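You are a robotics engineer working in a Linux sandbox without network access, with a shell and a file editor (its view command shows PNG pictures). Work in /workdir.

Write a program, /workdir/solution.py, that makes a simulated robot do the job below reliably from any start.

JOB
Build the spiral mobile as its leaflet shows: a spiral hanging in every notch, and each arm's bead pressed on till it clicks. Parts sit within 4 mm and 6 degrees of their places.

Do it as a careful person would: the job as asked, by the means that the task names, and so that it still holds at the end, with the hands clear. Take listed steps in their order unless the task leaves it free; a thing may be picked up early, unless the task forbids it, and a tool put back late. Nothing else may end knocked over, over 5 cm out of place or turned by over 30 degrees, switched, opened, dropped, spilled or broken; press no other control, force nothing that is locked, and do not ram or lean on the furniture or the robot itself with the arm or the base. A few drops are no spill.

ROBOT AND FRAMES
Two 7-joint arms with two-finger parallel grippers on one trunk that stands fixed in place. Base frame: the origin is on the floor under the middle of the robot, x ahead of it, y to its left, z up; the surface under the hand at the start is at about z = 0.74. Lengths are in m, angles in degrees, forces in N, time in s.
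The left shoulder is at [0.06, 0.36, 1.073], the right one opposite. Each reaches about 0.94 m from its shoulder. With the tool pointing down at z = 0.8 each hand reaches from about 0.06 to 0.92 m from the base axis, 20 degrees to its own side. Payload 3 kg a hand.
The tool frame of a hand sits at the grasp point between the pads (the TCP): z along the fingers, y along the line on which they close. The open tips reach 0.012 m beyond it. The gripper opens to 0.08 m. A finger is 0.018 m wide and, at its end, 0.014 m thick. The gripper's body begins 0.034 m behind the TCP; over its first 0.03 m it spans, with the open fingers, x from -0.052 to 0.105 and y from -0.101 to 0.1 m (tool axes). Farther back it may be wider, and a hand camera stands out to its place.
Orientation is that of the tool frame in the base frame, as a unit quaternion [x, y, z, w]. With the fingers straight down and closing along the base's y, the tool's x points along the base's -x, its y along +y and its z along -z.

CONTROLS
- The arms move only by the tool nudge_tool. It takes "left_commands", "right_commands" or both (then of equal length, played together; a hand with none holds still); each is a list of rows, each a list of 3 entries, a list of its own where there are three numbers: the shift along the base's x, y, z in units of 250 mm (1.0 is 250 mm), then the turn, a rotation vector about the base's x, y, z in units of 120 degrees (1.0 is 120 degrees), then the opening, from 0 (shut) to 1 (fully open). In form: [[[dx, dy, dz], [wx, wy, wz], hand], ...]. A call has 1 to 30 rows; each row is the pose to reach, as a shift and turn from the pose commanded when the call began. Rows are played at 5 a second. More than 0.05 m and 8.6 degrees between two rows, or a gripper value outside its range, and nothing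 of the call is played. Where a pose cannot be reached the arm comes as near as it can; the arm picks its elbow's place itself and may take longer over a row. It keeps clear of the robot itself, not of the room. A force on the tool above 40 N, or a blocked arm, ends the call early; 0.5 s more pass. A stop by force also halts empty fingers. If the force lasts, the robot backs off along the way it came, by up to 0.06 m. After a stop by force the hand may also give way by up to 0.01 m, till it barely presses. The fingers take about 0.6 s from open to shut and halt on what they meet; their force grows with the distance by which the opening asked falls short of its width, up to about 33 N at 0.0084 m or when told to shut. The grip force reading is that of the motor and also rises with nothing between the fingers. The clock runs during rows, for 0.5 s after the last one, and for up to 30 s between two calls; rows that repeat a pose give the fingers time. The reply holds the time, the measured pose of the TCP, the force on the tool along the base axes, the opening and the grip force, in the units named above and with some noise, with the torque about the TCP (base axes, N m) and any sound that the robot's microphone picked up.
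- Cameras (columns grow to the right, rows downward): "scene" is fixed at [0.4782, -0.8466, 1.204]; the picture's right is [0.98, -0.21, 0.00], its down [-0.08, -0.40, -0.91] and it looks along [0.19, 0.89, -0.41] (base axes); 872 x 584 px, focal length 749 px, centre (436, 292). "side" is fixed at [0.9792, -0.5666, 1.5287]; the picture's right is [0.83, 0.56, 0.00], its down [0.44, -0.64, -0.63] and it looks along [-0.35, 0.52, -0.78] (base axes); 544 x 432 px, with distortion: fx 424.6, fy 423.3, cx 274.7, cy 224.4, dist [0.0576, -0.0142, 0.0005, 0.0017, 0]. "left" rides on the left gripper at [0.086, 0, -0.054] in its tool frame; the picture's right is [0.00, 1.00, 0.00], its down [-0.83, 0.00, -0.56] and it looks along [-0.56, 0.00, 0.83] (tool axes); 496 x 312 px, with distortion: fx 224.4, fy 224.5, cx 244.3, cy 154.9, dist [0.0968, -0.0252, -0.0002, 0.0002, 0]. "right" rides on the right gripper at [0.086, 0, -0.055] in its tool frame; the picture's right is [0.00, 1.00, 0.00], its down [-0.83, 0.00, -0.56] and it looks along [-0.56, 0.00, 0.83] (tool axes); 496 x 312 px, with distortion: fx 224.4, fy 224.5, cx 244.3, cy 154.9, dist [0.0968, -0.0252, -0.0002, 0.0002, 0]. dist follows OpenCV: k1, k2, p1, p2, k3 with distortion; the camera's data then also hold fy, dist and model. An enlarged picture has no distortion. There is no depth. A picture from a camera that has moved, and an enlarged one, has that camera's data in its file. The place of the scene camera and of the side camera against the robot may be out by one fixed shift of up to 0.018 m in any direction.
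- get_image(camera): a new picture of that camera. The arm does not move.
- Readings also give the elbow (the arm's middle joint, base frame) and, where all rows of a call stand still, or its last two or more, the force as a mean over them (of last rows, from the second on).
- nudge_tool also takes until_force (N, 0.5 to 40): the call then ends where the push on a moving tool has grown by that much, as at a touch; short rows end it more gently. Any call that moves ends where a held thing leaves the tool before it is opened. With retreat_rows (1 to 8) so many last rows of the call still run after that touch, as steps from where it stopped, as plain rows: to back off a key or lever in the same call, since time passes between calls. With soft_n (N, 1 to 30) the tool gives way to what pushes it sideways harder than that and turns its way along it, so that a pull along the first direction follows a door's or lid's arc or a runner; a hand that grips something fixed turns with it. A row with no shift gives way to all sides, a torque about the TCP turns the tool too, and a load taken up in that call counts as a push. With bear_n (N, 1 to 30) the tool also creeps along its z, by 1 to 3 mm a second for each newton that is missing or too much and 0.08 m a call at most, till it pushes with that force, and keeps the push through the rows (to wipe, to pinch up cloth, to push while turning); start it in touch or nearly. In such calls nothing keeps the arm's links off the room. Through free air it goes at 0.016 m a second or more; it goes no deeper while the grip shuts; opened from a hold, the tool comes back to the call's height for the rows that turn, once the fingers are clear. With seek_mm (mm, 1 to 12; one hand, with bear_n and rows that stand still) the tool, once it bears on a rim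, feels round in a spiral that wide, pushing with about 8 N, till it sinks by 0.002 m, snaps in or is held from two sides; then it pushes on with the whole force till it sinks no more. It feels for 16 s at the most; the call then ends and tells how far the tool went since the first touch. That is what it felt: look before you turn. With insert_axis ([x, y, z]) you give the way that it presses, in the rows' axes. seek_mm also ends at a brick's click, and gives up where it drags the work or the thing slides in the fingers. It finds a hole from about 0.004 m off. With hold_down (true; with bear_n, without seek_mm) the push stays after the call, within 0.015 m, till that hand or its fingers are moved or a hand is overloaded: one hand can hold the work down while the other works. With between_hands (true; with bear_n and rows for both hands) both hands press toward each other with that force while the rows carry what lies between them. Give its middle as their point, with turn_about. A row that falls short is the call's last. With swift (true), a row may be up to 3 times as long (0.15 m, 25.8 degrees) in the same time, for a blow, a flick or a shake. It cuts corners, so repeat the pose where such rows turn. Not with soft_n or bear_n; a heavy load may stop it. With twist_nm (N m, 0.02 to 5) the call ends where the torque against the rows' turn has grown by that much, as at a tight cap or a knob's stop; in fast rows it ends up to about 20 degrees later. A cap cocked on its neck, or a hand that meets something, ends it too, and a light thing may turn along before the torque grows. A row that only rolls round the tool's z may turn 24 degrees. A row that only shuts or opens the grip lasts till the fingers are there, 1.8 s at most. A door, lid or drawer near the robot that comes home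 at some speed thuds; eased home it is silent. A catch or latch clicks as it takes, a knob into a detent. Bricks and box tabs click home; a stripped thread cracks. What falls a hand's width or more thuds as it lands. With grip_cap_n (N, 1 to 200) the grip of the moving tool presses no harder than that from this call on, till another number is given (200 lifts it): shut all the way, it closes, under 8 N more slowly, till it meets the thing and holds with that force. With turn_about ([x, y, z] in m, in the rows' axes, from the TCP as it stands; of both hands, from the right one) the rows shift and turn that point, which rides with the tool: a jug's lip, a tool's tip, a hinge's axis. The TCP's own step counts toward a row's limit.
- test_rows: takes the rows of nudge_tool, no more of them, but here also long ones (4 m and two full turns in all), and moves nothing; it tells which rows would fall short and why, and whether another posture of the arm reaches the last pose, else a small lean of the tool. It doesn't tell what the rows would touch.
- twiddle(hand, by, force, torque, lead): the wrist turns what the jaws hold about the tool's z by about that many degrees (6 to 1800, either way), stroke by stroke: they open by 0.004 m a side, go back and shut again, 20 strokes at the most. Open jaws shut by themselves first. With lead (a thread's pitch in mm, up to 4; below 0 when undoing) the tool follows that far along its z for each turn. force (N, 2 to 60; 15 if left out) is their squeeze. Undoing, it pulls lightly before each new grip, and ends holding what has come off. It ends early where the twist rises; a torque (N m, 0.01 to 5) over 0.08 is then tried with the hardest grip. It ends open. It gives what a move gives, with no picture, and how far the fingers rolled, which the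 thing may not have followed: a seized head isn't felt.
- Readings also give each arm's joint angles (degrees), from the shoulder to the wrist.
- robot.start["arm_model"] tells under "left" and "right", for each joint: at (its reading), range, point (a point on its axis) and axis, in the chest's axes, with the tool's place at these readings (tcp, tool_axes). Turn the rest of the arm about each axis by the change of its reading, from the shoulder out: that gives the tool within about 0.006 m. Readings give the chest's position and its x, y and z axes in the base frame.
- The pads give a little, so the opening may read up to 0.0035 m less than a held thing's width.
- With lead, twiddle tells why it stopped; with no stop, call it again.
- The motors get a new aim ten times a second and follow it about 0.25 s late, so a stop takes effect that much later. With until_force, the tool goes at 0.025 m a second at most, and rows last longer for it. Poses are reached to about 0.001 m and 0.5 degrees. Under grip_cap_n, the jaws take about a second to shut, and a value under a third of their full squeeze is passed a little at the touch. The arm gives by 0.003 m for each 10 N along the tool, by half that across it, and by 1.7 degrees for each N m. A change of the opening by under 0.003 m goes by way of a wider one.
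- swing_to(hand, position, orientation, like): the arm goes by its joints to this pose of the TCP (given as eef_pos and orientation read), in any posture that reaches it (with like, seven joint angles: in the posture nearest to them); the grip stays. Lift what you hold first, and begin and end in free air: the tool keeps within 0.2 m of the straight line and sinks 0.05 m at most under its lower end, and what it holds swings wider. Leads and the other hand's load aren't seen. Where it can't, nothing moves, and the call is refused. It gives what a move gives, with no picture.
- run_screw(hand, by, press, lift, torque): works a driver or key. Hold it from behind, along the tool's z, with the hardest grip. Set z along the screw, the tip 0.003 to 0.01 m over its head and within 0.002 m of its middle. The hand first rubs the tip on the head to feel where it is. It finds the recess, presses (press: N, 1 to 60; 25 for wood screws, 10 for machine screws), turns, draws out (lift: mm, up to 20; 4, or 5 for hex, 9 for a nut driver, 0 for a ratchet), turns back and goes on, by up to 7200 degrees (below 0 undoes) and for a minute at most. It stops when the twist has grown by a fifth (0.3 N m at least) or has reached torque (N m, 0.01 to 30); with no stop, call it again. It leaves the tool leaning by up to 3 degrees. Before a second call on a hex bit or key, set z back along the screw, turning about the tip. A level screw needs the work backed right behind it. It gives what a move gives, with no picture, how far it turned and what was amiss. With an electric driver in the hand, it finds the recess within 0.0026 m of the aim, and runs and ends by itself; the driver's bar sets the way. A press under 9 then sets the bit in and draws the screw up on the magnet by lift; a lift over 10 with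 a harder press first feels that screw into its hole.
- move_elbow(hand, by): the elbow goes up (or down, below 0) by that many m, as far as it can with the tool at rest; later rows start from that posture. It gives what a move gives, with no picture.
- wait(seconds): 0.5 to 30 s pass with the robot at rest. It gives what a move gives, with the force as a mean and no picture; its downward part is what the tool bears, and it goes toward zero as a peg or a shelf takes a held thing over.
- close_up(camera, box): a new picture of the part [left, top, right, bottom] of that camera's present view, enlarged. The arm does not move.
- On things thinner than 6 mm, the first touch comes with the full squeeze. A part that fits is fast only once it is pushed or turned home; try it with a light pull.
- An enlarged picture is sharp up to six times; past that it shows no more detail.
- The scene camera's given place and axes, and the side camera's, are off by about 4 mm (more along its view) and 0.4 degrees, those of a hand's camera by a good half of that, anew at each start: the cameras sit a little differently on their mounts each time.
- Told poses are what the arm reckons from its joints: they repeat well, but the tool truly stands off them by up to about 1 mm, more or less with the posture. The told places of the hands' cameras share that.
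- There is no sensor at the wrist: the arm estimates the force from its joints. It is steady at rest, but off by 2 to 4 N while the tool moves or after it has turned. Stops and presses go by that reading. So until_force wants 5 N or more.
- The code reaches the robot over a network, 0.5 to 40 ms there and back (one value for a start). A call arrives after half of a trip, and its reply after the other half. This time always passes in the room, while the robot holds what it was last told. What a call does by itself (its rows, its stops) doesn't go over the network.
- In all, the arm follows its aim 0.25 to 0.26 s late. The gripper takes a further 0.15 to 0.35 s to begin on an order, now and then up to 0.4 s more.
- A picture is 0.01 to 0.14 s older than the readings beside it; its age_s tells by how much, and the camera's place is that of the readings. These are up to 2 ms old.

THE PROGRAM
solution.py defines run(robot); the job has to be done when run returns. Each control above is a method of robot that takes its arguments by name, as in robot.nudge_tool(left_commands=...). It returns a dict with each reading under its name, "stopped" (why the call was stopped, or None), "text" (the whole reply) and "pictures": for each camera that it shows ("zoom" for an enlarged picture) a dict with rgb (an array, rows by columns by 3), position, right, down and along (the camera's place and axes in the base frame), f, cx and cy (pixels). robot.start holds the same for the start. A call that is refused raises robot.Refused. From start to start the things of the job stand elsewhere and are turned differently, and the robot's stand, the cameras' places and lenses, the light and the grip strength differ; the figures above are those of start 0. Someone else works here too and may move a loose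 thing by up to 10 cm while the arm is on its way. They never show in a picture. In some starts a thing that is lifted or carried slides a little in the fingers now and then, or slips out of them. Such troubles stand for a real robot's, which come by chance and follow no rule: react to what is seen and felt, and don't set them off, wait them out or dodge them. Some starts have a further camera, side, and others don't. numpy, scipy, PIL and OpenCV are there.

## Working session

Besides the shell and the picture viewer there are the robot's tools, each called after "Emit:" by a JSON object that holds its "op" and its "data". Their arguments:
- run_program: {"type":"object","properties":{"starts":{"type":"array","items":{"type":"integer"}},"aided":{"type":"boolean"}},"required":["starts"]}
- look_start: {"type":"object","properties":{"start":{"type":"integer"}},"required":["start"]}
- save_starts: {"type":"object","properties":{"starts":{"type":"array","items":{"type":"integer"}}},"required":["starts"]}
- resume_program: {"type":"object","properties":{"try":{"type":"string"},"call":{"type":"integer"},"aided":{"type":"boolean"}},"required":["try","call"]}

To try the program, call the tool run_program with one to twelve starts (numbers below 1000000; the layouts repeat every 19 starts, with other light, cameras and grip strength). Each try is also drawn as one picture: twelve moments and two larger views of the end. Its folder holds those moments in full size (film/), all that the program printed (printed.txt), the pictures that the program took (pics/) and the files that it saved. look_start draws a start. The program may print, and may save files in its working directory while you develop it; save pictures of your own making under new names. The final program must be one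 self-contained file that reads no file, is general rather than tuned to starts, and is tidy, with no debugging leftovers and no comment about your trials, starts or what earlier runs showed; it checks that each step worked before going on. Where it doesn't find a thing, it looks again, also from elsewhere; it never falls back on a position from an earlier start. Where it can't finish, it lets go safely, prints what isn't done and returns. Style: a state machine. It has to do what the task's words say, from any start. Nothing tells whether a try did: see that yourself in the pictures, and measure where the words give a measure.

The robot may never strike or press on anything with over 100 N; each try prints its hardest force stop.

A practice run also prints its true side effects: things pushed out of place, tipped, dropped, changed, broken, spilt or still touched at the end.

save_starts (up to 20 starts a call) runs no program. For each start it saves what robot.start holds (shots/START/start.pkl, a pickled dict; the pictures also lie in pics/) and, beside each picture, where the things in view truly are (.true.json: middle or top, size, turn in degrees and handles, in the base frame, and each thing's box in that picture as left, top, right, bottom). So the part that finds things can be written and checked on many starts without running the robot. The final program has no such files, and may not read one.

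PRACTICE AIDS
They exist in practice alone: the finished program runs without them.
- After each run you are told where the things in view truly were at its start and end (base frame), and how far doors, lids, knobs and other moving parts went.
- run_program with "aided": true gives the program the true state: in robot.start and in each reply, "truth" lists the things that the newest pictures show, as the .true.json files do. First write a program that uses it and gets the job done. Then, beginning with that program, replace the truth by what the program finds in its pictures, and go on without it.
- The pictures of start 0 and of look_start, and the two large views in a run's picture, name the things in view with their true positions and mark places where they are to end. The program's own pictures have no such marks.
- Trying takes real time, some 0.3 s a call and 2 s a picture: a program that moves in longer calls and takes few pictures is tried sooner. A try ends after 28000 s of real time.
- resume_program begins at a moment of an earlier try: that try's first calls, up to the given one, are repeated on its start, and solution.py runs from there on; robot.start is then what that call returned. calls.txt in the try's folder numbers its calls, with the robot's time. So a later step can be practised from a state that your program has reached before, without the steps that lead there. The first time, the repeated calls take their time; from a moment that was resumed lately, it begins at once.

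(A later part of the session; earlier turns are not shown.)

```bash
cd /workdir; cat src/e_plan.py
```

```text
# ---------------------------------------------------------------- reach and clearance

def balls(points, radius):
    points = np.atleast_2d(points)
    return np.c_[points, np.broadcast_to(radius, len(points))]


def carried(pose, body):
    return np.c_[pose(body[:, :3]), body[:, 3]]


def gap_between(a, b):
    if not len(a) or not len(b):
        return 1.0
    return float(np.min(distance.cdist(a[:, :3], b[:, :3]) - a[:, 3:] - b[:, 3]))


# The forearm bulges toward the other arm. Its balls: back from the wrist, to that side, radius.
FOREARM = np.array([[0, 0, 0.058], [0, 0.045, 0.058], [0, 0.08, 0.056], [0.05, 0.085, 0.048], [0.10, 0.075, 0.046],
                    [0.15, 0.06, 0.052], [0.20, 0.02, 0.062], [0.25, 0, 0.06], [0.30, 0, 0.06]])
WRIST = np.vstack([balls(np.outer(np.linspace(-0.135, -0.28, 5), Z), 0.051), balls(corners((0,), (-0.068, 0.068), (-0.122,)), 0.026)])
PALM = np.vstack([balls(corners((0,), np.linspace(-0.075, 0.075, 5), (-0.06, -0.08)), 0.034),
                  balls([[0.092, 0, -0.064], [0.06, 0, -0.085], [-0.03, 0, -0.083]], 0.026)])


class Chain:
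    """The joints of one arm, from the robot's own model."""

    def __init__(self, model, chest):
        self.at, self.limits = np.array(model["at"]), np.array(model["range"])
        self.points, self.axes = chest(model["point"]), unit(model["axis"]) @ chest.R.T
        self.tool = chest * Pose(model["tcp"], np.array(model["tool_axes"]).T)
        self.shoulder = self.points[0]
        self.back = np.sign(self.axes[4] @ (self.points[3] - self.points[4]))
        self.inward = -np.sign(self.shoulder[1] * self.axes[1, 1])

    def forward(self, q):
        """The tool's pose, and a point and the axis of each joint."""
        R, p, points, axes = np.eye(3), np.zeros(3), np.empty((7, 3)), np.empty((7, 3))
        for k in range(7):
            points[k], axes[k] = R @ self.points[k] + p, R @ self.axes[k]
            R = R @ turn(self.axes[k] * (q[k] - self.at[k]))
            p = points[k] - R @ self.points[k]
        return Pose(p, R) * self.tool, points, axes

    def links(self, q):
        """The tool's pose, and balls that cover the arm from the shoulder to the wrist."""
        tool, points, axes = self.forward(q)
        forearm = points[4] + FOREARM[:, :2] @ [self.back * axes[4], self.inward * axes[5]]
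        return tool, np.vstack([balls(np.linspace(points[0], points[2], 5), 0.075),
                                balls(points[3] + np.outer((-0.055, 0, 0.055), axes[3]), 0.065),
                                balls(forearm, FOREARM[:, 2]), balls((points[4] + tool(-Z * 0.207)) / 2, 0.054)])

    def body(self, q, opening):
        """Balls that cover the arm and its hand."""
        tool, links = self.links(q)
        fingers = balls(corners((0,), np.array([-1, 1]) * (opening / 2 + 0.01), (0, -0.02)), 0.017)
        return np.vstack([links, carried(tool, np.vstack([WRIST, PALM, fingers]))])

    def margin(self, q):
        """How many degrees a posture keeps from the joints' limits and from a stretched elbow."""
        return min(np.min(q - self.limits[:, 0]), np.min(self.limits[:, 1] - q), q[3] - 40)

    def solve(self, goal, q, settle=0):
        """The posture near q that reaches the goal, or None. Settling steps ease it away from the limits."""
        middle, half = self.limits.mean(1), np.ptp(self.limits, axis=1) / 2
        for k in range(settle + 25):
            tool, points, axes = self.forward(q)
            error = np.r_[goal.p - tool.p, 0.3 * np.radians(turn_of(goal.R @ tool.R.T))]
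            if k >= settle and norm(error) < 3e-4:
                return q if self.margin(q) > 6 else None
            J = np.vstack([np.cross(axes, tool.p - points).T, 0.3 * axes.T])
            inverse = J.T @ np.linalg.inv(J @ J.T + 2e-4 * np.eye(6))
            ease = -(k < settle) * (0.3 * ((q - middle) / half) ** 7 + 0.003 * np.eye(7)[2] * q[2])
            step = inverse @ error + ease - inverse @ (J @ ease)
            q = np.clip(q + np.degrees(step) * min(1, 0.35 / (np.abs(step).max() + 1e-9)), *self.limits.T)
        return None

    def swung(self, q):
        """This posture, and then those for the same tool pose with the elbow ever further out."""
        goal = self.forward(q)[0]
        for _ in range(6):
            yield q
            tool, points, axes = self.forward(q)
            free = np.linalg.svd(np.vstack([np.cross(axes, tool.p - points).T, axes.T]))[2][-1]
            out = np.cross(Z, goal.p - self.shoulder) * self.shoulder[1]
            q = self.solve(goal, q + 15 * free * np.sign((self.forward(q + free)[1][3] - points[3]) @ out))
            if q is None:
                return

    def posture(self, goal, *then):
        """A posture for the goal, elbow up, from which the further poses are reached too; or None."""
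        flange = goal(-Z * 0.207) - self.shoulder
        if norm(flange) > 0.8:
            return None
        best, best_merit = None, -1e9
        for twist, bend in ((0, 55), (-100, 70), (100, 70)):
            q = np.array([azimuth_of(flange) * self.axes[0, 2], 20, 0, 110, twist, bend, 0.0])
            tool, _, axes = self.forward(q)
            q[6] = np.clip(wrap(turn_of(goal.R @ tool.R.T) @ axes[6] + 45) - 45, *(self.limits[6] + [10, -10]))
            path = [self.solve(goal, q, 14)]
            for pose in then:
                path.append(None if path[-1] is None else self.solve(pose, path[-1]))
            if path[-1] is not None:
                merit = min(min(self.margin(q), 30, np.hypot(q[5], 0.3 * q[4])) for q in path) - abs(path[0][2]) / 10
                if merit > best_merit:
                    best, best_merit = path[0], merit
            if best_merit > 12 or (twist == 0 and goal.R[2, 2] < -0.95):
                break
        return best


def block(xs, ys, zs, pitch=0.0):
    low, high = np.sort([xs, ys, zs], axis=1).T
    return (low + high) / 2, (high - low) / 2, turn(Y * pitch)


HAND_BLOCKS = [block((-0.023, 0.023), (-0.101, 0.101), (-0.050, -0.034)),
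               block((-0.031, 0.031), (-0.103, 0.103), (-0.105, -0.050)),
               block((-0.053, 0.0), (-0.04, 0.04), (-0.104, -0.062)),
               block((0.083, 0.103), (-0.013, 0.013), (-0.078, -0.050), -45),
               block((0.027, 0.088), (-0.007, 0.007), (-0.0925, -0.0805), -26)]


FINGER = np.array([[0.0, 0.0145, -0.008, 0.012], [0.007, 0.0175, -0.013, -0.008], [0.007, 0.0205, -0.02, -0.013],
                   [0.007, 0.0235, -0.027, -0.02], [0.007, 0.027, -0.034, -0.027]])


def hand_gap(tool, opening, obstacles):
    """The least distance from a hand, with its camera and wrist, to the obstacles' balls and the table."""
    gap = min(tool(middle)[2] - np.abs(tool.R[2] @ R) @ half for middle, half, R in HAND_BLOCKS) - TABLE
    local = carried(tool.inverse(), obstacles)
    local = local[np.linalg.norm(local[:, :3] + Z * 0.14, axis=1) - local[:, 3] < 0.25]
    if not len(local):
        return min(gap, 0.1)
    for middle, half, R in HAND_BLOCKS:
        outside = np.maximum(np.abs((local[:, :3] - middle) @ R) - half, 0)
        gap = min(gap, np.min(np.linalg.norm(outside, axis=1) - local[:, 3]))
    x, y, z = np.abs(local[:, :1]), np.abs(local[:, 1:2]) - opening / 2, local[:, 2:3]
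    outside = np.sqrt(np.maximum(x - 0.0095, 0) ** 2 + (y - np.clip(y, *FINGER.T[:2])) ** 2 + (z - np.clip(z, *FINGER.T[2:])) ** 2)
    return min(gap, np.min(outside - local[:, 3:]), gap_between(WRIST, local))


def links_gap(links, obstacles):
    """The same for the arm from the elbow on, less a margin for its own choice of posture."""
    links = links[5:]
    return min(gap_between(links, obstacles), np.min(links[:, 2] - links[:, 3]) - TABLE) - 0.006


SIGNS = corners((-1, 0, 1), (-1, 0, 1), (-1, 0, 1))
BODIES = {
    "foot": np.vstack([balls(around(-Z * 0.008, r, n), 0.008) for r, n in ((0.063, 40), (0.04, 16))]
                      + [balls(around(-Z * 0.022, 0.063, 40), 0.008)]),
    "post": balls(np.linspace(-Z * 0.08, Z * 0.08, 17), 0.0115),
    "hub": np.vstack([balls(SIGNS * (HUB / 2 - 0.006), 0.007), balls(np.zeros(3), 0.022)]),
    "arm": balls(np.linspace(X * 0.003, X * 0.117, 20), 0.0045),
    "spiral": np.vstack([balls(np.linspace(-X * (COIL_FROM + 0.012), -X * (COIL_TO - 0.012), 9), COIL_R + 0.0005),
                         balls(around(np.zeros(3), RING_R, 10), 0.004)]),
    "bead": balls(np.zeros(3), BEAD_R),
    "leaflet": balls(np.array([Y * y + CARD_UP * up + X * 0.008 for y in np.linspace(-0.2, 0.2, 21)
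                               for up in np.linspace(0.005, CARD_HIGH - 0.01, 16)]), 0.011),
}


def body_of(things):
    return np.vstack([np.zeros((0, 4))] + [carried(thing.pose, BODIES[thing.kind]) for thing in things])


class Mobile:
    """What is built so far. Arm k sticks out of the hub's face at the hub's yaw + 90 k degrees."""

    def __init__(self, foot):
        self.foot, self.post, self.hub = foot, None, None
        self.arms, self.spirals, self.beads = set(), set(), set()

    def turned(self, yaw):
        """How it would stand, upright, with the hub at this yaw."""
        mobile = Mobile(flat(self.foot.p, yaw))
        mobile.post = mobile.seat_of_post()
        mobile.hub = mobile.seat_of_hub()
        mobile.arms, mobile.spirals, mobile.beads = self.arms, self.spirals, self.beads
        return mobile

    def when_due(self, kind, place, yaw):
        """How it will stand at that place when it is the turn of a part of this kind."""
        mobile = Mobile(flat(place)).turned(yaw)
        if kind in ("spiral", "bead"):
            mobile.arms, mobile.spirals = set(range(4)), set(product(range(4), NOTCH))
        if kind == "hub":
            mobile.hub = None
        return self if kind == "post" else mobile

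    def stand(self, post):
        """Takes in where the post was seen; the foot is under it."""
        self.post, self.foot = post, flat([*post(Z * (SOCKET_DEPTH - POST[2]) / 2)[:2], self.foot.p[2]], post.yaw)

    def settle(self, hub):
        """Takes in where the hub was seen; the post leans to it."""
        self.hub = hub
        self.post = Pose(self.seat_of_post().p + (hub.p - self.foot.p) * [0.5, 0.5, 0], hub.R)

    def seat_of_post(self):
        return self.foot * Pose(Z * (POST[2] / 2 - SOCKET_DEPTH))

    def seat_of_hub(self):
        return self.post * Pose(Z * (POST[2] / 2 - HUB_DEPTH + HUB[2] / 2))

    def seat_of_arm(self, k, droop=0.0):
        bottom = Pose(X * (HUB[0] / 2 - BORE_DEPTH) + Z * BORE_UP, turn(Y * droop))
        return self.hub * flat((0, 0, 0), 90 * k) * bottom * flat(X * ARM_LEN, 180)

    def arm(self, k):
        return self.seat_of_arm(k, 2.5)

    def parts(self):
        parts = [Thing(kind, pose) for kind, pose in (("foot", self.foot), ("post", self.post), ("hub", self.hub)) if pose]
        parts += [Thing("arm", self.arm(k)) for k in self.arms]
        parts += [Thing("spiral", hanging(self.arm(k), NOTCH[notch])) for k, notch in self.spirals]
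        return parts + [Thing("bead", bead_seat(self.arm(k))) for k in self.beads]


def hanging(arm, along, drop=RING_R - RING_TUBE - NOTCH_R):
    """The pose of a spiral whose ring is around the arm, so far from its tip and so far under its axis."""
    inward = heading(arm.yaw)
    return Pose(arm(X * along) - Z * drop, np.c_[Z, np.cross(-inward, Z), -inward])


def bead_seat(arm):
    return arm * Pose(X * (PIN_LEN - BEAD_LIES), np.c_[Z, Y, -X])


def lowest(R):
    """The height of the TCP at which the tips of a tool with these axes just clear the table."""
    return TABLE + 0.001 + np.abs(R[2]) @ [0.008, 0.02, 0.0125]


def grasps(thing, for_use):
    """Ways to take a lying part, best first, as (tool pose, openings): to build it in, or merely to move it."""
    pose, yaw, ways = thing.pose, thing.pose.yaw, []

    def add(point, azimuths, tilts, ahead, openings, cost=0.0, rise=0.0):
        for azimuth in azimuths:
            for tilt in tilts:
                R = lean(azimuth, tilt, ahead)
                effort = cost + abs(tilt - tilts[0]) / 10 + abs(wrap(azimuth)) / 150
                ways.append((effort, Pose([*point[:2], max(point[2] + rise, lowest(R))], R), openings))

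    if thing.kind == "post":
        for along in (pose.R[:, 2], -pose.R[:, 2]):
            for shift in (0.0, -0.015, 0.015, -0.03):
                if for_use:
                    add(pose.p + along * shift, [azimuth_of(along)], (35, 28, 20), True, (0.04, 0.03), abs(shift) * 60)
                else:
                    add(pose.p + along * shift, [azimuth_of(along)], (0, 10, 18), False, (0.04, 0.03), abs(shift) * 60)
    elif thing.kind == "hub":
        for ahead in (False, True):
            add(pose.p, yaw + np.arange(0, 360, 90), (0, 8, 15, 22), ahead, (0.078, 0.068), 1.0 * ahead, 0.009)
    elif thing.kind == "arm":
        tilts = (15, 8, 0, 20) if pose.p[2] > TABLE + ARM_LIES / 2 else (0,)
        add(pose(X * 0.0505), [yaw], tilts, False, (0.024, 0.018), rise=0.0025)
        if not for_use:
            add(pose(X * 0.0505), [yaw + 180], tilts, False, (0.024, 0.018), 1.0, 0.0025)
    elif thing.kind == "spiral":
        if for_use:
            add(pose(-X * 0.045), [yaw], (0, 5, 10), True, (0.046, 0.04, 0.035))
        for back in () if for_use else (0.07, 0.09, 0.11):
            for ahead in (True, False):
                add(pose(-X * back), [yaw, yaw + 180], (0, 10, 20, 28), ahead, (0.046, 0.04, 0.035), back * 20 + 0.5 * (not ahead))
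    else:
        add(pose.p, np.arange(0, 360, 30), (0,), True, (0.04, 0.03))
        add(pose.p, np.arange(0, 360, 30), (0, 8, 15), False, (0.04, 0.03), 0.3)
        if not for_use:
            add(pose.p, np.arange(-60, 61, 30), (22, 30), True, (0.04, 0.03), 2.5)
    return [way[1:] for way in sorted(ways, key=lambda way: way[0])]


HOVER = 0.11
Grasp = namedtuple("Grasp", "tool opening posture gap")


def check_grasp(chain, tool, openings, obstacles, least=0.002, posture=None):
    """The grasp with its clearance, if the hand gets there straight from above, in the given posture or any; else None."""
    gaps = [hand_gap(tool, opening, obstacles) for opening in openings]
    opening, gap = next(way for way in zip(openings, gaps) if way[1] > min(0.004, max(gaps) - 0.001))
    hover = tool.shifted(Z * HOVER)
    for height in np.arange(0.02, 0.22, 0.02):
        if gap < least:
            return None
        gap = min(gap, hand_gap(tool.shifted(Z * height), opening, obstacles))
    first = chain.posture(hover, tool) if posture is None else chain.solve(hover, posture)
    if first is None or gap < least:
        return None
    best, best_gap = None, least
    for q in chain.swung(first) if posture is None else [first]:
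        low = chain.solve(tool, q)
        if low is None or best_gap > 0.02:
            break
        arm_gap = min(links_gap(chain.links(between)[1], obstacles) for between in np.linspace(low, q, 3))
        if arm_gap > best_gap:
            best, best_gap = q, arm_gap
    return None if best is None else Grasp(tool, opening, best, min(gap, best_gap))


def best_grasp(chain, thing, for_use, obstacles, accept=lambda tool: True):
    """The first grasp with ample clearance, or else the clearest one."""
    best = None
    for tool, openings in grasps(thing, for_use):
        grasp = check_grasp(chain, tool, openings, obstacles, best.gap + 0.002 if best else 0.002)
        if grasp and accept(tool):
            best = grasp
            if best.gap > 0.006:
                break
    return best


class Floor:
    """A map of where the table is bare, apart from the mobile's own parts."""
    CELL, LOW = 0.005, np.array([0.3, -0.7])

    def __init__(self):
        self.grid = corners(0.3 + self.CELL * np.arange(150), -0.7 + self.CELL * np.arange(280), (TABLE,))
        self.bare = np.zeros(len(self.grid), bool)
        self.distance = None

    def add(self, classes):
        seen = classes.view.shows(self.grid, 2) & (np.linalg.norm(self.grid - classes.view.pose.p, axis=1) < 0.6)
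        at = np.rint(classes.view.project(self.grid[seen])).astype(int)
        self.bare[seen] |= (classes.grey & (classes.value > 0.4))[at[:, 1], at[:, 0]]

    def finish(self, things, foot, leaflet):
        bare = self.bare.copy()
        for x, y, z, radius in body_of([thing for thing in things if thing.pose.p[2] < TABLE + ARM_LIES - 0.002 or thing.kind == "hub"]):
            bare |= np.hypot(self.grid[:, 0] - x, self.grid[:, 1] - y) < radius + 0.008 + 0.6 * (z - TABLE)
        bare |= np.linalg.norm((self.grid - foot.p)[:, :2], axis=1) < FOOT_R
        if leaflet:
            local = leaflet.pose.inverse()(self.grid)
            bare &= (local[:, 0] < 0) | (np.abs(local[:, 1]) > CARD_HALF)
        bare = ndimage.binary_closing(bare.reshape(150, 280), np.ones((2, 2)))
        self.distance = ndimage.distance_transform_edt(np.pad(bare, 1))[1:-1, 1:-1] * self.CELL

    def room(self, points):
        """The distance from these points to the table's edge or to the nearest foreign thing."""
        at = (np.asarray(points)[..., :2] - self.LOW) / self.CELL
        return ndimage.map_coordinates(self.distance, np.moveaxis(np.atleast_2d(at), -1, 0), order=1)


def off_path(points, a, b):
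    """The level distances of points from the straight way between a and b."""
    points, a, way = np.atleast_2d(points)[:, :2], a[:2], (b - a)[:2]
    share = np.clip((points - a) @ way / (way @ way + 1e-9), 0, 1)
    return np.linalg.norm(points - a - np.outer(share, way), axis=1)


def room_to_take(thing, places):
    """How far these places are from the hand and wrist that take a part, beyond what the mobile needs there."""
    grip, side, needed = {"spiral": (-0.045, 1, 0.175), "arm": (0.05, -1, 0.155), "bead": (0, 1, 0.165), "hub": (0, -1, 0.125)}[thing.kind]
    grip = thing.pose(X * grip)
    return off_path(places, grip, grip + 0.09 * unit([0.06, 0.36 * side, grip[2]] - grip)) - needed


def in_the_way(thing, start, place, margin=0.0):
    """Whether a part lies where the foot is drawn along, or too near the mobile to be picked up later."""
    body = body_of([thing])
    return np.min(off_path(body, start, place) - body[:, 3]) < FOOT_R + 0.008 + margin or room_to_take(thing, place)[0] < margin


def choose_place(chain, floor, things, foot, leaflet):
    """Where the mobile is best built: in reach, over the table, and clear of the parts that are still to be picked."""
    places = corners(np.arange(0.57, 0.78, 0.01), np.arange(-0.22, 0.16, 0.01), (foot.p[2],))
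    places = places[np.linalg.norm((places - chain.shoulder)[:, :2], axis=1) < 0.735]
    room = floor.room(np.linspace(foot.p, places, 12))
    cost = 3 * np.linalg.norm(places - foot.p, axis=1)
    cost += 100 * ((room.min(0) < np.minimum(FOOT_R + 0.005, room[0] - 0.003)) | (room[-1] < FOOT_R + 0.015))
    cost += 4 * np.mean([floor.room(places - X * back) < 0.01 for back in np.arange(0.12, 0.2, 0.01)], 0)
    if leaflet:
        cost += 100 * np.maximum(0, 0.14 + leaflet.pose.inverse()(places)[:, 0])
    for thing in things:
        if thing.kind != "post":
            moving = {"bead": 0.4, "hub": 0.7, "spiral": 3.0, "arm": 20.0}[thing.kind]
            cramped = {"spiral": 1 - room_to_take(thing, places) / 0.06, "arm": 1 - room_to_take(thing, places) / 0.03}.get(thing.kind, 0)
            cost += np.where([in_the_way(thing, foot.p, place) for place in places], moving, 1.5 * np.maximum(cramped, 0) ** 2)
    return places[np.argmin(cost)]
```

```bash
cd /workdir; cat src/f_hand.py
```

```text
# ---------------------------------------------------------------- the hands

OPEN, FREE = 0.08, 0.04
GRIPPED = {"post": (0.014, 0.021), "hub": (0.052, 0.060), "arm": (0.004, 0.0095), "spiral": (0.018, 0.032),
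           "bead": (0.015, 0.0215)}


class Trouble(Exception):
    """Something went wrong that a fresh try may mend."""


class Link:
    """The robot with its latest readings."""

    def __init__(self, robot):
        self.robot, self.reading = robot, robot.start

    def call(self, control, **arguments):
        try:
            reply = getattr(self.robot, control)(**arguments)
        except self.robot.Refused as refusal:
            raise Trouble(f"{control} was refused: {refusal}")
        if "left_eef_pos" in reply:
            self.reading = reply
        return reply


class Hand:
    """One arm with its gripper and camera. What it holds is a Thing whose pose is in the tool's frame."""

    def __init__(self, link, name):
        start = link.reading
        self.link, self.name, self.lens = link, name, start["pictures"][name]
        self.chain = Chain(start["arm_model"][name], Pose(start["chest position"], np.array(start["chest axes"]).T))
        self.camera = self.pose.inverse() * View(self.lens).pose
        self.mount, self.white, self.random = Pose(), np.ones(3), np.random.default_rng(0)
        self.aim, self.held, self.taken_from, self.resting = OPEN, None, None, np.zeros((0, 4))

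    def read(self, what):
        return np.array(self.link.reading[f"{self.name}_{what}"], float)

    @property
    def pose(self):
        return Pose(self.read("eef_pos"), Rotation.from_quat(self.read("orientation")).as_matrix())

    @property
    def load(self):
        """The held part as it stands in the room."""
        return self.held.at(self.pose * self.held.pose)

    def body(self):
        return np.vstack([self.chain.body(self.read("joint angles"), self.read("opening")), body_of([self.load] if self.held else [])])

    def look(self, points=None, margin=0.006, mask_fingers=True):
        """A picture from the hand's camera, enlarged around these points."""
        lens, size = self.lens, np.array(self.lens["rgb"].shape[1::-1], float)
        middle, share = size / 2, 1.0
        if points is not None:
            local = (self.pose * self.camera).inverse()(np.atleast_2d(points))
            local = (local[:, None] + margin * corners((-1, 1), (-1, 1), (0,))).reshape(-1, 3)
            rays = np.c_[np.clip(local[:, :2] / np.maximum(local[:, 2:], 0.01), -1.2, 1.2), np.ones(len(local))]
            matrix = np.array([[lens["f"], 0, lens["cx"]], [0, lens.get("fy", lens["f"]), lens["cy"]], [0, 0, 1]])
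            pixels = cv2.projectPoints(rays, np.zeros(3), np.zeros(3), matrix, np.array(lens.get("dist", np.zeros(5)), float))[0]
            pixels = np.clip(pixels[:, 0], 0, size)
            share = np.clip(np.max(np.ptp(pixels, axis=0) / size), 1 / 6, 1)
            middle = np.clip((pixels.min(0) + pixels.max(0)) / 2, share * size / 2, size - share * size / 2)
        box = np.clip(np.r_[middle - share * size / 2, middle + share * size / 2], 0, np.r_[size, size])
        picture = self.link.call("close_up", camera=self.name, box=box.tolist())["pictures"]["zoom"]
        return View(picture, self.mount, self.white, self.pose, self.read("opening") if mask_fingers else None)

    def calibrate(self):
        """Finds how the camera truly sits, from the finger pads in its picture. Tells whether it could."""
        self.mount = Pose()
        views = [self.look(self.pose([0.004, side * 0.045, -0.003]), 0.018, False) for side in (1, -1)]
        x, support = fit(pad_outline, [0.0025] * 3 + [0.2] * 3, views)
        if support > 0.7:
            self.mount = Pose().stepped(x)
        return support > 0.7

    def checked(self, reply):
        """The reply of a move, unless the held part has left the fingers."""
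        if self.held and self.read("opening") < GRIPPED[self.held.kind][0]:
            lost, self.held = self.held.name, None
            raise Trouble(f"the {lost} slipped out of the {self.name} hand")
        return reply

    def play(self, steps, **options):
        rows = [[(np.asarray(shift) / 0.25).tolist(), (np.asarray(spin) / 120).tolist(), self.aim / OPEN] for shift, spin in steps]
        return self.checked(self.link.call("nudge_tool", **{f"{self.name}_commands": rows}, **options))

    def step(self, shift, spin=np.zeros(3), pace=0.025, touch=None):
        """Moves on smoothly by a shift and a turn, or till it feels a touch of that force. Gives the last reply."""
        rows = max(norm(shift) / pace, norm(spin) / 4, 2)
        calls = int(np.ceil(rows / 29))
        time = np.linspace(0, 1, int(np.ceil(rows / calls)) + 1)[1:]
        steps = [(shift * share, spin * share) for share in time ** 2 * (3 - 2 * time) / calls]
        for _ in range(calls):
            reply = self.play(steps, **({"until_force": touch} if touch else {}))
            if reply["stopped"]:
                if not touch:
                    raise Trouble(f"the {self.name} hand was stopped on its way")
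                break
        return reply

    def go(self, goal, pace=0.025, touch=None):
        """Goes straight to a pose. Tells whether a touch ended the way before."""
        for _ in range(3):
            shift, spin = goal.p - self.pose.p, turn_of(goal.R @ self.pose.R.T)
            if norm(shift) < 0.0006 and norm(spin) < 0.6:
                break
            if self.step(shift, spin, pace, touch)["stopped"]:
                return True
        if norm(goal.p - self.pose.p) > 0.004:
            raise Trouble(f"the {self.name} hand fell short of its aim")
        return False

    def grip(self, opening, force=200):
        if opening != self.aim:
            self.aim, self.held = opening, None
            self.play([(np.zeros(3), np.zeros(3))] * (1 if opening else 3), grip_cap_n=force)

    def seek(self, direction, force, width):
        """Feels round for a hole that the held part just missed."""
        return self.play([(np.zeros(3), np.zeros(3))] * 5, bear_n=force, seek_mm=width, insert_axis=direction.tolist())

    def clearance(self, q, obstacles):
        tool, links = self.chain.links(q)
        front = np.vstack([balls(tool.p, 0.013), body_of([self.held.at(tool * self.held.pose)] if self.held else [])])
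        return min(hand_gap(tool, max(self.aim, self.read("opening")), obstacles), links_gap(links, obstacles),
                   gap_between(front, obstacles), np.min(front[:, 2] - front[:, 3]) - TABLE)

    def free_air(self, q, obstacles):
        """The lowest posture straight above this one that is well clear of everything, or else the clearest."""
        start, first = self.chain.forward(q)[0], self.clearance(q, obstacles)
        best, best_gap = q, first
        for height in np.arange(0.02, 0.27, 0.02):
            q = self.chain.solve(start.shifted(Z * height), q) if best_gap < FREE else None
            gap = -1 if q is None else self.clearance(q, obstacles)
            if gap < min(0.001, first - 0.003):
                break
            if gap > best_gap + 0.002:
                best, best_gap = q, gap
        return best

    def detours(self, start, target):
        """Chains of postures from start to target: straight, then raised or swung out, then at random."""
        yield [start, target]
        outward = SIDE[self.name] * self.chain.axes[0, 2]
        for lift, aside in ((10, 0), (20, 0), (10, 15), (32, 0), (22, 25), (0, 25), (35, 40)):
            for stops in ((0.5,), (0.12, 0.88)):
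                detour = np.array([aside * outward, -lift, 0, 0, 0, 0, 0])
                yield [start, *(start + (target - start) * stop + detour for stop in stops), target]
        for spread in np.linspace(8, 30, 150):
            stops = np.sort(self.random.random(self.random.integers(1, 3)))
            yield [start, *(start + (target - start) * stop + self.random.normal(0, spread, 7) for stop in stops), target]

    def routes(self, target, obstacles):
        """Those of the detours that keep well clear of the obstacles, and after them the narrower ones."""
        start, narrow = self.read("joint angles"), []
        ends = [(self.chain.forward(q)[0].p, self.clearance(q, obstacles)) for q in (start, target)]
        needed = min([0.012] + [end_gap - 0.002 for _, end_gap in ends])
        for route in self.detours(start, target):
            if any(self.chain.margin(q) < 6 for q in route[1:-1]):
                continue
            slack = 1.0
            for q in np.vstack([np.linspace(a, b, 2 + int(np.max(np.abs(b - a) * [3, 3, 2, 3, 1.5, 1.5, 1]) / 7))
                                for a, b in zip(route, route[1:])]):
                gap, place = self.clearance(q, obstacles), self.chain.forward(q)[0].p
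                wanted = min([0.8 * FREE] + [end_gap - 0.006 + 0.2 * norm(place - end) for end, end_gap in ends])
                slack = min(slack, gap - wanted)
                if gap < min(needed, wanted):
                    break
            else:
                if slack >= 0:
                    yield route
                else:
                    narrow.append((slack, route))
        yield from (route for _, route in sorted(narrow, key=lambda found: -found[0]))

    def swing(self, route):
        for a, b in zip(route, route[1:]):
            for q in np.linspace(a, b, 2 + int(np.max(np.abs(b - a) / [50, 40, 60, 50, 70, 60, 130])))[1:]:
                tool = self.chain.forward(q)[0]
                reply = self.checked(self.link.call("swing_to", hand=self.name, position=tool.p.tolist(), like=q.tolist(),
                                                    orientation=Rotation.from_matrix(tool.R).as_quat().tolist()))
                if reply["stopped"]:
                    raise Trouble(f"the {self.name} hand was stopped on its way")

    def travel(self, goal, posture, obstacles):
        """Goes up into free air, over to the goal in the given posture, and down to it."""
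        here = self.read("joint angles")
        rise = self.chain.forward(self.free_air(here, obstacles))[0].p[2] - self.chain.forward(here)[0].p[2]
        if rise > 0.01:
            self.step(Z * rise, pace=0.015)
        above = self.free_air(posture, obstacles)
        route = next(self.routes(above, obstacles), None)
        if route is None:
            raise Trouble(f"the {self.name} hand finds no clear way")
        self.swing(route)
        self.go(goal.shifted(Z * (self.pose.p[2] - goal.p[2]) * (above is not posture)))
        if above is not posture and self.go(goal, touch=12):
            raise Trouble(f"the {self.name} hand met something on its way down")
```

```bash
cd /workdir; cat src/h_work.py
```

```text
# ---------------------------------------------------------------- skills that the steps share

# Where a hand looks over the table from: x, y to its own side, z, and the tool's lean.
REST = (0.46, 0.47, 1.10, 0, -10)
OUTLOOKS = [(0.50, 0.33, 1.10, 0, -10), (0.68, 0.30, 1.06, 0, -5), (0.66, 0.04, 1.07, 0, 0), (0.50, 0.04, 1.09, 0, -10),
            (0.48, 0.20, 1.04, 0, -25), (0.74, 0.22, 1.04, 0, -12), (0.62, 0.46, 1.04, 0, -15), (0.72, 0.42, 1.03, 0, 0),
            (0.66, 0.14, 1.08, -70, -5), (0.56, -0.06, 1.08, 0, -15), (0.44, 0.42, 1.06, 0, -25)]
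# How far (m, degrees) a part may be off where it was seen: lying, in its own axes; held, in the tool's axes.
LYING_PLAY = {"post": ((0, 0.002, 0.002), (1.5, 0, 0)), "hub": ((0.002, 0.002, 0), (0, 0, 3)),
              "arm": ((0.002, 0.0015, 0), (0, 0, 1)), "spiral": ((0.002, 0.002, 0.0005), (6, 3, 0)),
              "bead": ((0.002, 0.002, 0), 0)}
HELD_PLAY = {"post": ((0.005, 0.0007, 0.005), (1, 4, 1)), "hub": ((0.003, 0.0007, 0.003), (1, 4, 1)),
             "arm": ((0.003, 0.0005, 0.0015), (0, 4, 1.5)), "spiral": ((0.003, 0.001, 0.002), (10, 5, 3)),
             "bead": ((0.0015, 0.0005, 0.0015), 0)}
HUB_GRIP = 0.026


def extent(thing):
    """Points that span the outline by which a part is measured."""
    return thing.pose(thing.outline(np.array([0.3, 0.4, 0.5]))[:, :3])


def anyhow(held):
    return True


def as_held(thing, tool):
    """A lying part in the frame of the tool that takes it: a post foot first, a bead turned like the tool."""
    pose = thing.pose
    if thing.kind == "bead":
        pose = flat(pose.p, tool.yaw)
    if thing.kind == "post" and pose.R[:, 2] @ tool.R[:, 2] > 0:
        pose = pose * Pose(R=turn(X * 180))
    pose = tool.inverse() * pose
    return thing.at(pose.shifted(-Y * pose.p[1]))


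class Workshop:
    def __init__(self, robot):
        link = Link(robot)
        self.left, self.right = self.hands = [Hand(link, name) for name in HANDS]
        self.world, self.place = World(), None

    @property
    def mobile(self):
        return self.world.mobile

    @property
    def site(self):
        """Where the mobile stands, or is to stand."""
        return self.mobile.foot.p if self.mobile.post else self.place

    def other(self, hand):
        return self.left if hand is self.right else self.right

    def travel(self, hand, goal, posture=None):
        posture = hand.chain.posture(goal) if posture is None else posture
        if posture is None:
            raise Trouble(f"the {hand.name} hand doesn't reach there")
        hand.travel(goal, posture, np.vstack([self.world.obstacles(), self.other(hand).body()]))

    def visit(self, hand, outlook):
        x, y, z, azimuth, tilt = outlook
        goal = Pose([x, y * SIDE[hand.name], z], lean(azimuth * SIDE[hand.name], tilt))
        if norm(goal.p - hand.pose.p) > 0.01:
            self.travel(hand, goal)

    def park(self, hand):
        self.visit(hand, REST)
        hand.resting = hand.body()

    @contextmanager
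    def leaving(self, hand, way_out, opening=None):
        """However the work in a tight place ends, the hand backs out, with its fingers open if they are empty."""
        try:
            yield
        finally:
            if opening and not hand.held:
                hand.grip(opening)
            hand.go(way_out, pace=0.012)

    def look(self, hand, points=None, margin=0.006):
        """A view that knows what the other hand and a held part cover."""
        view = hand.look(points, margin)
        view.screens = np.vstack([self.other(hand).body(), body_of([hand.load] if hand.held else []) + [0, 0, 0, 0.001]])
        return view

    def observe(self, hand, mapping=False):
        return self.world.take_in(self.look(hand), mapping)

    def find(self, name):
        """The loose parts of that name, looked for from one outlook after the other if none is known."""
        for outlook in OUTLOOKS:
            for hand in self.hands:
                if self.world.named(name):
                    return self.world.named(name)
                self.park(self.other(hand))
                self.visit(hand, outlook)
                self.observe(hand)
        raise Trouble(f"no {name} is to be seen")

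    def grasp_for(self, hand, thing, for_use, accept=anyhow, mobile=None):
        obstacles = np.vstack([self.world.obstacles(thing, mobile), self.other(hand).resting + [0, 0, 0, FREE]])
        return best_grasp(hand.chain, thing, for_use, obstacles, lambda tool: accept(as_held(thing, tool)))

    def close_in(self, hand, thing, for_use, accept):
        """Hovers over a part, following it if it has been moved. Gives the part as measured there, and its grasp."""
        for _ in range(4):
            grasp = self.grasp_for(hand, thing, for_use, accept)
            if grasp is None:
                raise Trouble(f"the {thing.name} can't be taken as it lies")
            self.travel(hand, grasp.tool.shifted(Z * HOVER), grasp.posture)
            seen = [other for other in self.observe(hand) if other.name == thing.name]
            nearest = min(seen, key=lambda other: norm(other.middle - thing.middle), default=None)
            moved = nearest is None or norm(nearest.middle - thing.middle) > 0.015
            guess = thing if moved else nearest
            pose, support = fit_pose(guess.outline, guess.pose, *LYING_PLAY[thing.kind], [self.look(hand, extent(guess))])
            self.world.forget(guess)
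            if support > (0.8 if moved else 0.45):
                thing = guess.at(pose)
                self.world.things.append(thing)
                tool, _ = min(grasps(thing, for_use), key=lambda way: norm(way[0].p - grasp.tool.p) * 1000
                              + norm(turn_of(way[0].R @ grasp.tool.R.T)))
                final = check_grasp(hand.chain, tool, (grasp.opening,), self.world.obstacles(thing), 0.0005, hand.read("joint angles"))
                if final and norm(turn_of(tool.R @ grasp.tool.R.T)) < 15:
                    return thing, final
            elif moved and nearest:
                thing = min(self.world.named(thing.name), key=lambda other: norm(other.middle - nearest.middle))
            else:
                break
        raise Trouble(f"the {thing.name} isn't where it was seen")

    def take(self, hand, thing, for_use, accept=anyhow):
        self.park(self.other(hand))
        hand.grip(OPEN)
        thing, grasp = self.close_in(hand, thing, for_use, accept)
        hand.grip(grasp.opening)
        hand.go(grasp.tool.shifted(Z * 0.06))
        with self.leaving(hand, grasp.tool.shifted(Z * 0.05), grasp.opening):
            if hand.go(grasp.tool, touch=10) and hand.pose.p[2] > grasp.tool.p[2] + 0.003:
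                raise Trouble(f"the fingers met something above the {thing.name}")
            held = as_held(thing, hand.pose)
            hand.grip(0, 20 if thing.kind == "spiral" else 200)
            least, most = GRIPPED[thing.kind]
            if not least < hand.read("opening") < most:
                raise Trouble(f"the fingers missed the {thing.name}")
            self.world.forget(thing)
            hand.held, hand.taken_from = held, thing.at(hand.pose * held.pose)

    def inspect(self, hand):
        """Measures how the held part sits in the fingers."""
        load = hand.load
        pose, support = fit_pose(load.outline, load.pose, *HELD_PLAY[load.kind], [hand.look(extent(load), 0.008)], None, hand.pose)
        if support < 0.45:
            raise Trouble(f"the {load.name} doesn't sit right in the fingers")
        hand.held = load.at(hand.pose.inverse() * pose)

    def user_of(self, thing):
        return self.left if thing.kind in ("spiral", "bead") else self.right

    def usable(self, thing, accept=anyhow):
        """Whether the hand that builds a part in will be able to take it where it lies, when its turn comes."""
        hand = self.user_of(thing)
        if norm((thing.middle - hand.chain.shoulder)[:2]) > 0.8:
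            return False
        grasp = self.grasp_for(hand, thing, True, accept, self.mobile.when_due(thing.kind, self.site, 0))
        return bool(grasp) and grasp.gap > 0.006

    def movable(self, thing, accept=anyhow):
        """Whether the mobile will let any hand at a part, when its turn comes."""
        for yaw, hand in product((0, 45), self.hands):
            obstacles = self.world.standing(self.mobile.when_due(thing.kind, self.site, yaw))
            grasp = best_grasp(hand.chain, thing, False, obstacles)
            if grasp and grasp.gap > 0.006:
                return True
        return False

    def way_to_lay(self, hand, held, lying, suits, accept=anyhow, first=()):
        """The nearest free spot to where a part lay that suits and where the hand can lay it, with the hand's grasp."""
        others = np.vstack([self.world.obstacles(lying), self.other(hand).resting + [0, 0, 0, FREE]])
        tried = []
        for spot in [*first, *self.world.spots(lying, self.site)]:
            if any(norm(spot.pose.p - old.pose.p) + norm(spot.middle - old.middle) < 0.05 + len(tried) / 2000 for old in tried):
                continue
            tried.append(spot)
            for spin in (0, 45, -45, 90, -90, 135, -135, 180) if held.kind == "bead" else (0,):
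                tool = spot.pose * flat((0, 0, 0), spin) * held.pose.inverse()
                tool.p[2] = max(tool.p[2], lowest(tool.R))
                grasp = check_grasp(hand.chain, tool, (GRIPPED[held.kind][1] + 0.014,), others, 0.006)
                if grasp:
                    if suits(spot, accept):
                        return spot, grasp
                    break
        return None

    def lay_down(self, hand, way):
        if way is None:
            raise Trouble(f"there is no room to lay the {hand.held.name} down")
        spot, grasp = way
        self.park(self.other(hand))
        self.travel(hand, grasp.tool.shifted(Z * HOVER), grasp.posture)
        with self.leaving(hand, grasp.tool.shifted(Z * HOVER)):
            if hand.go(grasp.tool, touch=7) and hand.pose.p[2] > grasp.tool.p[2] + 0.012:
                raise Trouble(f"something lies where the {spot.name} was to go")
            hand.grip(grasp.opening)
            self.world.things.append(spot)

    def put_back(self, hand):
        self.lay_down(hand, self.way_to_lay(hand, hand.held, hand.taken_from, self.movable, first=[hand.taken_from]))

    def best_take(self, hands, things, for_use, accept, yaws):
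        """The hand and the part with most room, at the first of the hub's yaws (None: as it is) that leaves enough."""
        best, best_gap = None, -1
        for yaw, hand, thing in product(yaws, hands, things):
            yaw = None if yaw is None or abs(wrap(yaw - self.mobile.hub.yaw)) < 8 else yaw
            grasp = self.grasp_for(hand, thing, for_use, accept, None if yaw is None else self.mobile.turned(yaw))
            if grasp and grasp.gap > best_gap + 0.002:
                best, best_gap = (hand, thing, yaw, grasp), grasp.gap
            if best_gap > 0.005:
                break
        return best

    def relay(self, thing, accept=anyhow):
        """Lays a part to where it can be built in from, or else merely out of the mobile's way."""
        yaws = [None] + ([self.mobile.hub.yaw + aside for aside in (45, -22, 22)] if self.mobile.arms else [])
        hands = sorted(self.hands, key=lambda hand: norm(thing.middle - hand.chain.shoulder))
        for suits, hand in product((self.usable, self.movable), hands):
            way = not hand.held and self.best_take([hand], [thing], False, anyhow, yaws)
            if way and (suits == self.usable or not self.mobile.post):
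                _, _, yaw, grasp = way
                held = as_held(thing, grasp.tool)
                if self.way_to_lay(hand, held, thing.at(grasp.tool * held.pose), suits, accept):
                    if yaw is not None:
                        self.turn_to(yaw)
                    self.take(hand, thing, False)
                    way = self.way_to_lay(hand, hand.held, hand.taken_from, suits, accept)
                    return self.lay_down(hand, way) if way else self.put_back(hand)
        raise Trouble(f"the {thing.name} can't be moved")

    def fetch(self, hand, name, yaws=(), accept=anyhow):
        """Has the hand hold a part of that name, with the hub at the first of these yaws that leaves room to take it."""
        if hand.held and hand.held.name != name:
            self.put_back(hand)
        for attempt in range(3):
            if hand.held:
                return
            things = sorted(self.find(name), key=lambda thing: norm(thing.middle - self.mobile.foot.p) + (thing.merit < 0.4))
            way = self.best_take([hand], things, True, accept, [*yaws[:1], None, *yaws[1:]])
            if way is None:
                self.relay(things[attempt % len(things)], accept)
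                continue
            _, thing, yaw, _ = way
            if yaw is not None:
                self.turn_to(yaw)
            self.take(hand, thing, True, accept)
        if not hand.held:
            raise Trouble(f"the {name} can't be taken")

    def fit_hub(self, views, shift, angle):
        mobile = self.mobile
        empty = [k for k in range(4) if k not in mobile.arms]
        hidden = body_of([part for part in mobile.parts() if part.kind in ("arm", "spiral", "bead")])
        hub, support = fit_pose(lambda eye: hub_outline(eye, empty), mobile.hub, shift, angle, views, hidden)
        return hub if support > 0.5 else None

    def view_hub(self, hand):
        """Measures the hub from where the hand is, and looks for it if it has been moved."""
        mobile = self.mobile
        for _ in range(2):
            hub = self.fit_hub([self.look(hand, mobile.hub(SIGNS * HUB / 2), 0.016)], (0.005, 0.005, 0.0004), (2, 2, 4))
            if hub:
                if norm((hub.p - mobile.foot.p)[:2]) > 0.012:
                    mobile.foot = flat([*hub.p[:2], mobile.foot.p[2]])
                return mobile.settle(hub)
            for hub in find_hubs(Classes(self.look(hand)), mobile.seat_of_hub().p[2]):
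                if norm(hub.pose.p - mobile.hub.p) < 0.15:
                    mobile.foot = flat([*hub.pose.p[:2], mobile.foot.p[2]])
                    mobile.settle(flat(hub.pose.p, mobile.hub.yaw + wrap(hub.pose.yaw - mobile.hub.yaw, 90)))
        raise Trouble("the hub isn't where it was seen")

    def grip_hub(self, spin=0.0, quarters=range(4)):
        """The right hand grips the hub from above, so that it can then turn by spin, and stands the post upright."""
        hand, mobile = self.right, self.mobile
        self.park(self.left)
        hand.grip(OPEN)

        def grip_pose(quarter, further=0.0):
            return Pose(mobile.hub(Z * HUB_GRIP), lean(mobile.hub.yaw + 90 * quarter + further))

        ways = []
        for quarter in quarters:
            path = [grip_pose(quarter, further) for further in np.linspace(0, spin * 1.1, 4)]
            q = hand.chain.posture(path[0].shifted(Z * 0.08), *path)
            if q is not None:
                ways.append((abs(q[6] - spin / 2 + 45), quarter, q))
        if not ways:
            raise Trouble("the hub is out of reach")
        _, quarter, q = min(ways, key=lambda way: way[0])
        self.travel(hand, grip_pose(quarter).shifted(Z * 0.08), q)
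        self.view_hub(hand)
        hand.grip(0.07)
        hand.go(grip_pose(quarter).shifted(Z * 0.025))
        touched = hand.go(grip_pose(quarter), touch=8)
        if not touched:
            hand.grip(0)
        if touched or not GRIPPED["hub"][0] < hand.read("opening") < GRIPPED["hub"][1]:
            self.release_hub()
            raise Trouble("the fingers missed the hub")
        if norm((mobile.foot.p - hand.pose.p)[:2]) > 0.001:
            hand.step((mobile.foot.p - hand.pose.p) * [1, 1, 0], pace=0.002)
        mobile.settle(mobile.turned(mobile.hub.yaw).hub)

    def release_hub(self):
        self.right.grip(0.068)
        self.right.step(Z * 0.08, pace=0.012)
        self.right.grip(OPEN)

    def turn_to(self, yaw, tolerance=8.0):
        """Turns the whole mobile till the hub has this yaw, leaving the play of the post in its middle."""
        hand, mobile = self.right, self.mobile
        for _ in range(4):
            wanted = wrap(yaw - mobile.hub.yaw)
            if abs(wanted) < tolerance:
                return
            self.grip_hub(wanted if abs(wanted) < 110 else wanted / 2)
            try:
                spin = wrap(yaw - mobile.hub.yaw) if abs(wanted) < 110 else wanted / 2
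                start = hand.pose.yaw
                hand.step(np.zeros(3), Z * (spin + 6 * np.sign(spin)))
                hand.step(np.zeros(3), Z * wrap(start + spin - hand.pose.yaw))
            finally:
                mobile.settle(mobile.turned(mobile.hub.yaw + wrap(hand.pose.yaw - start)).hub)
                self.release_hub()
            self.view_hub(hand)
        raise Trouble("the mobile doesn't turn")
```

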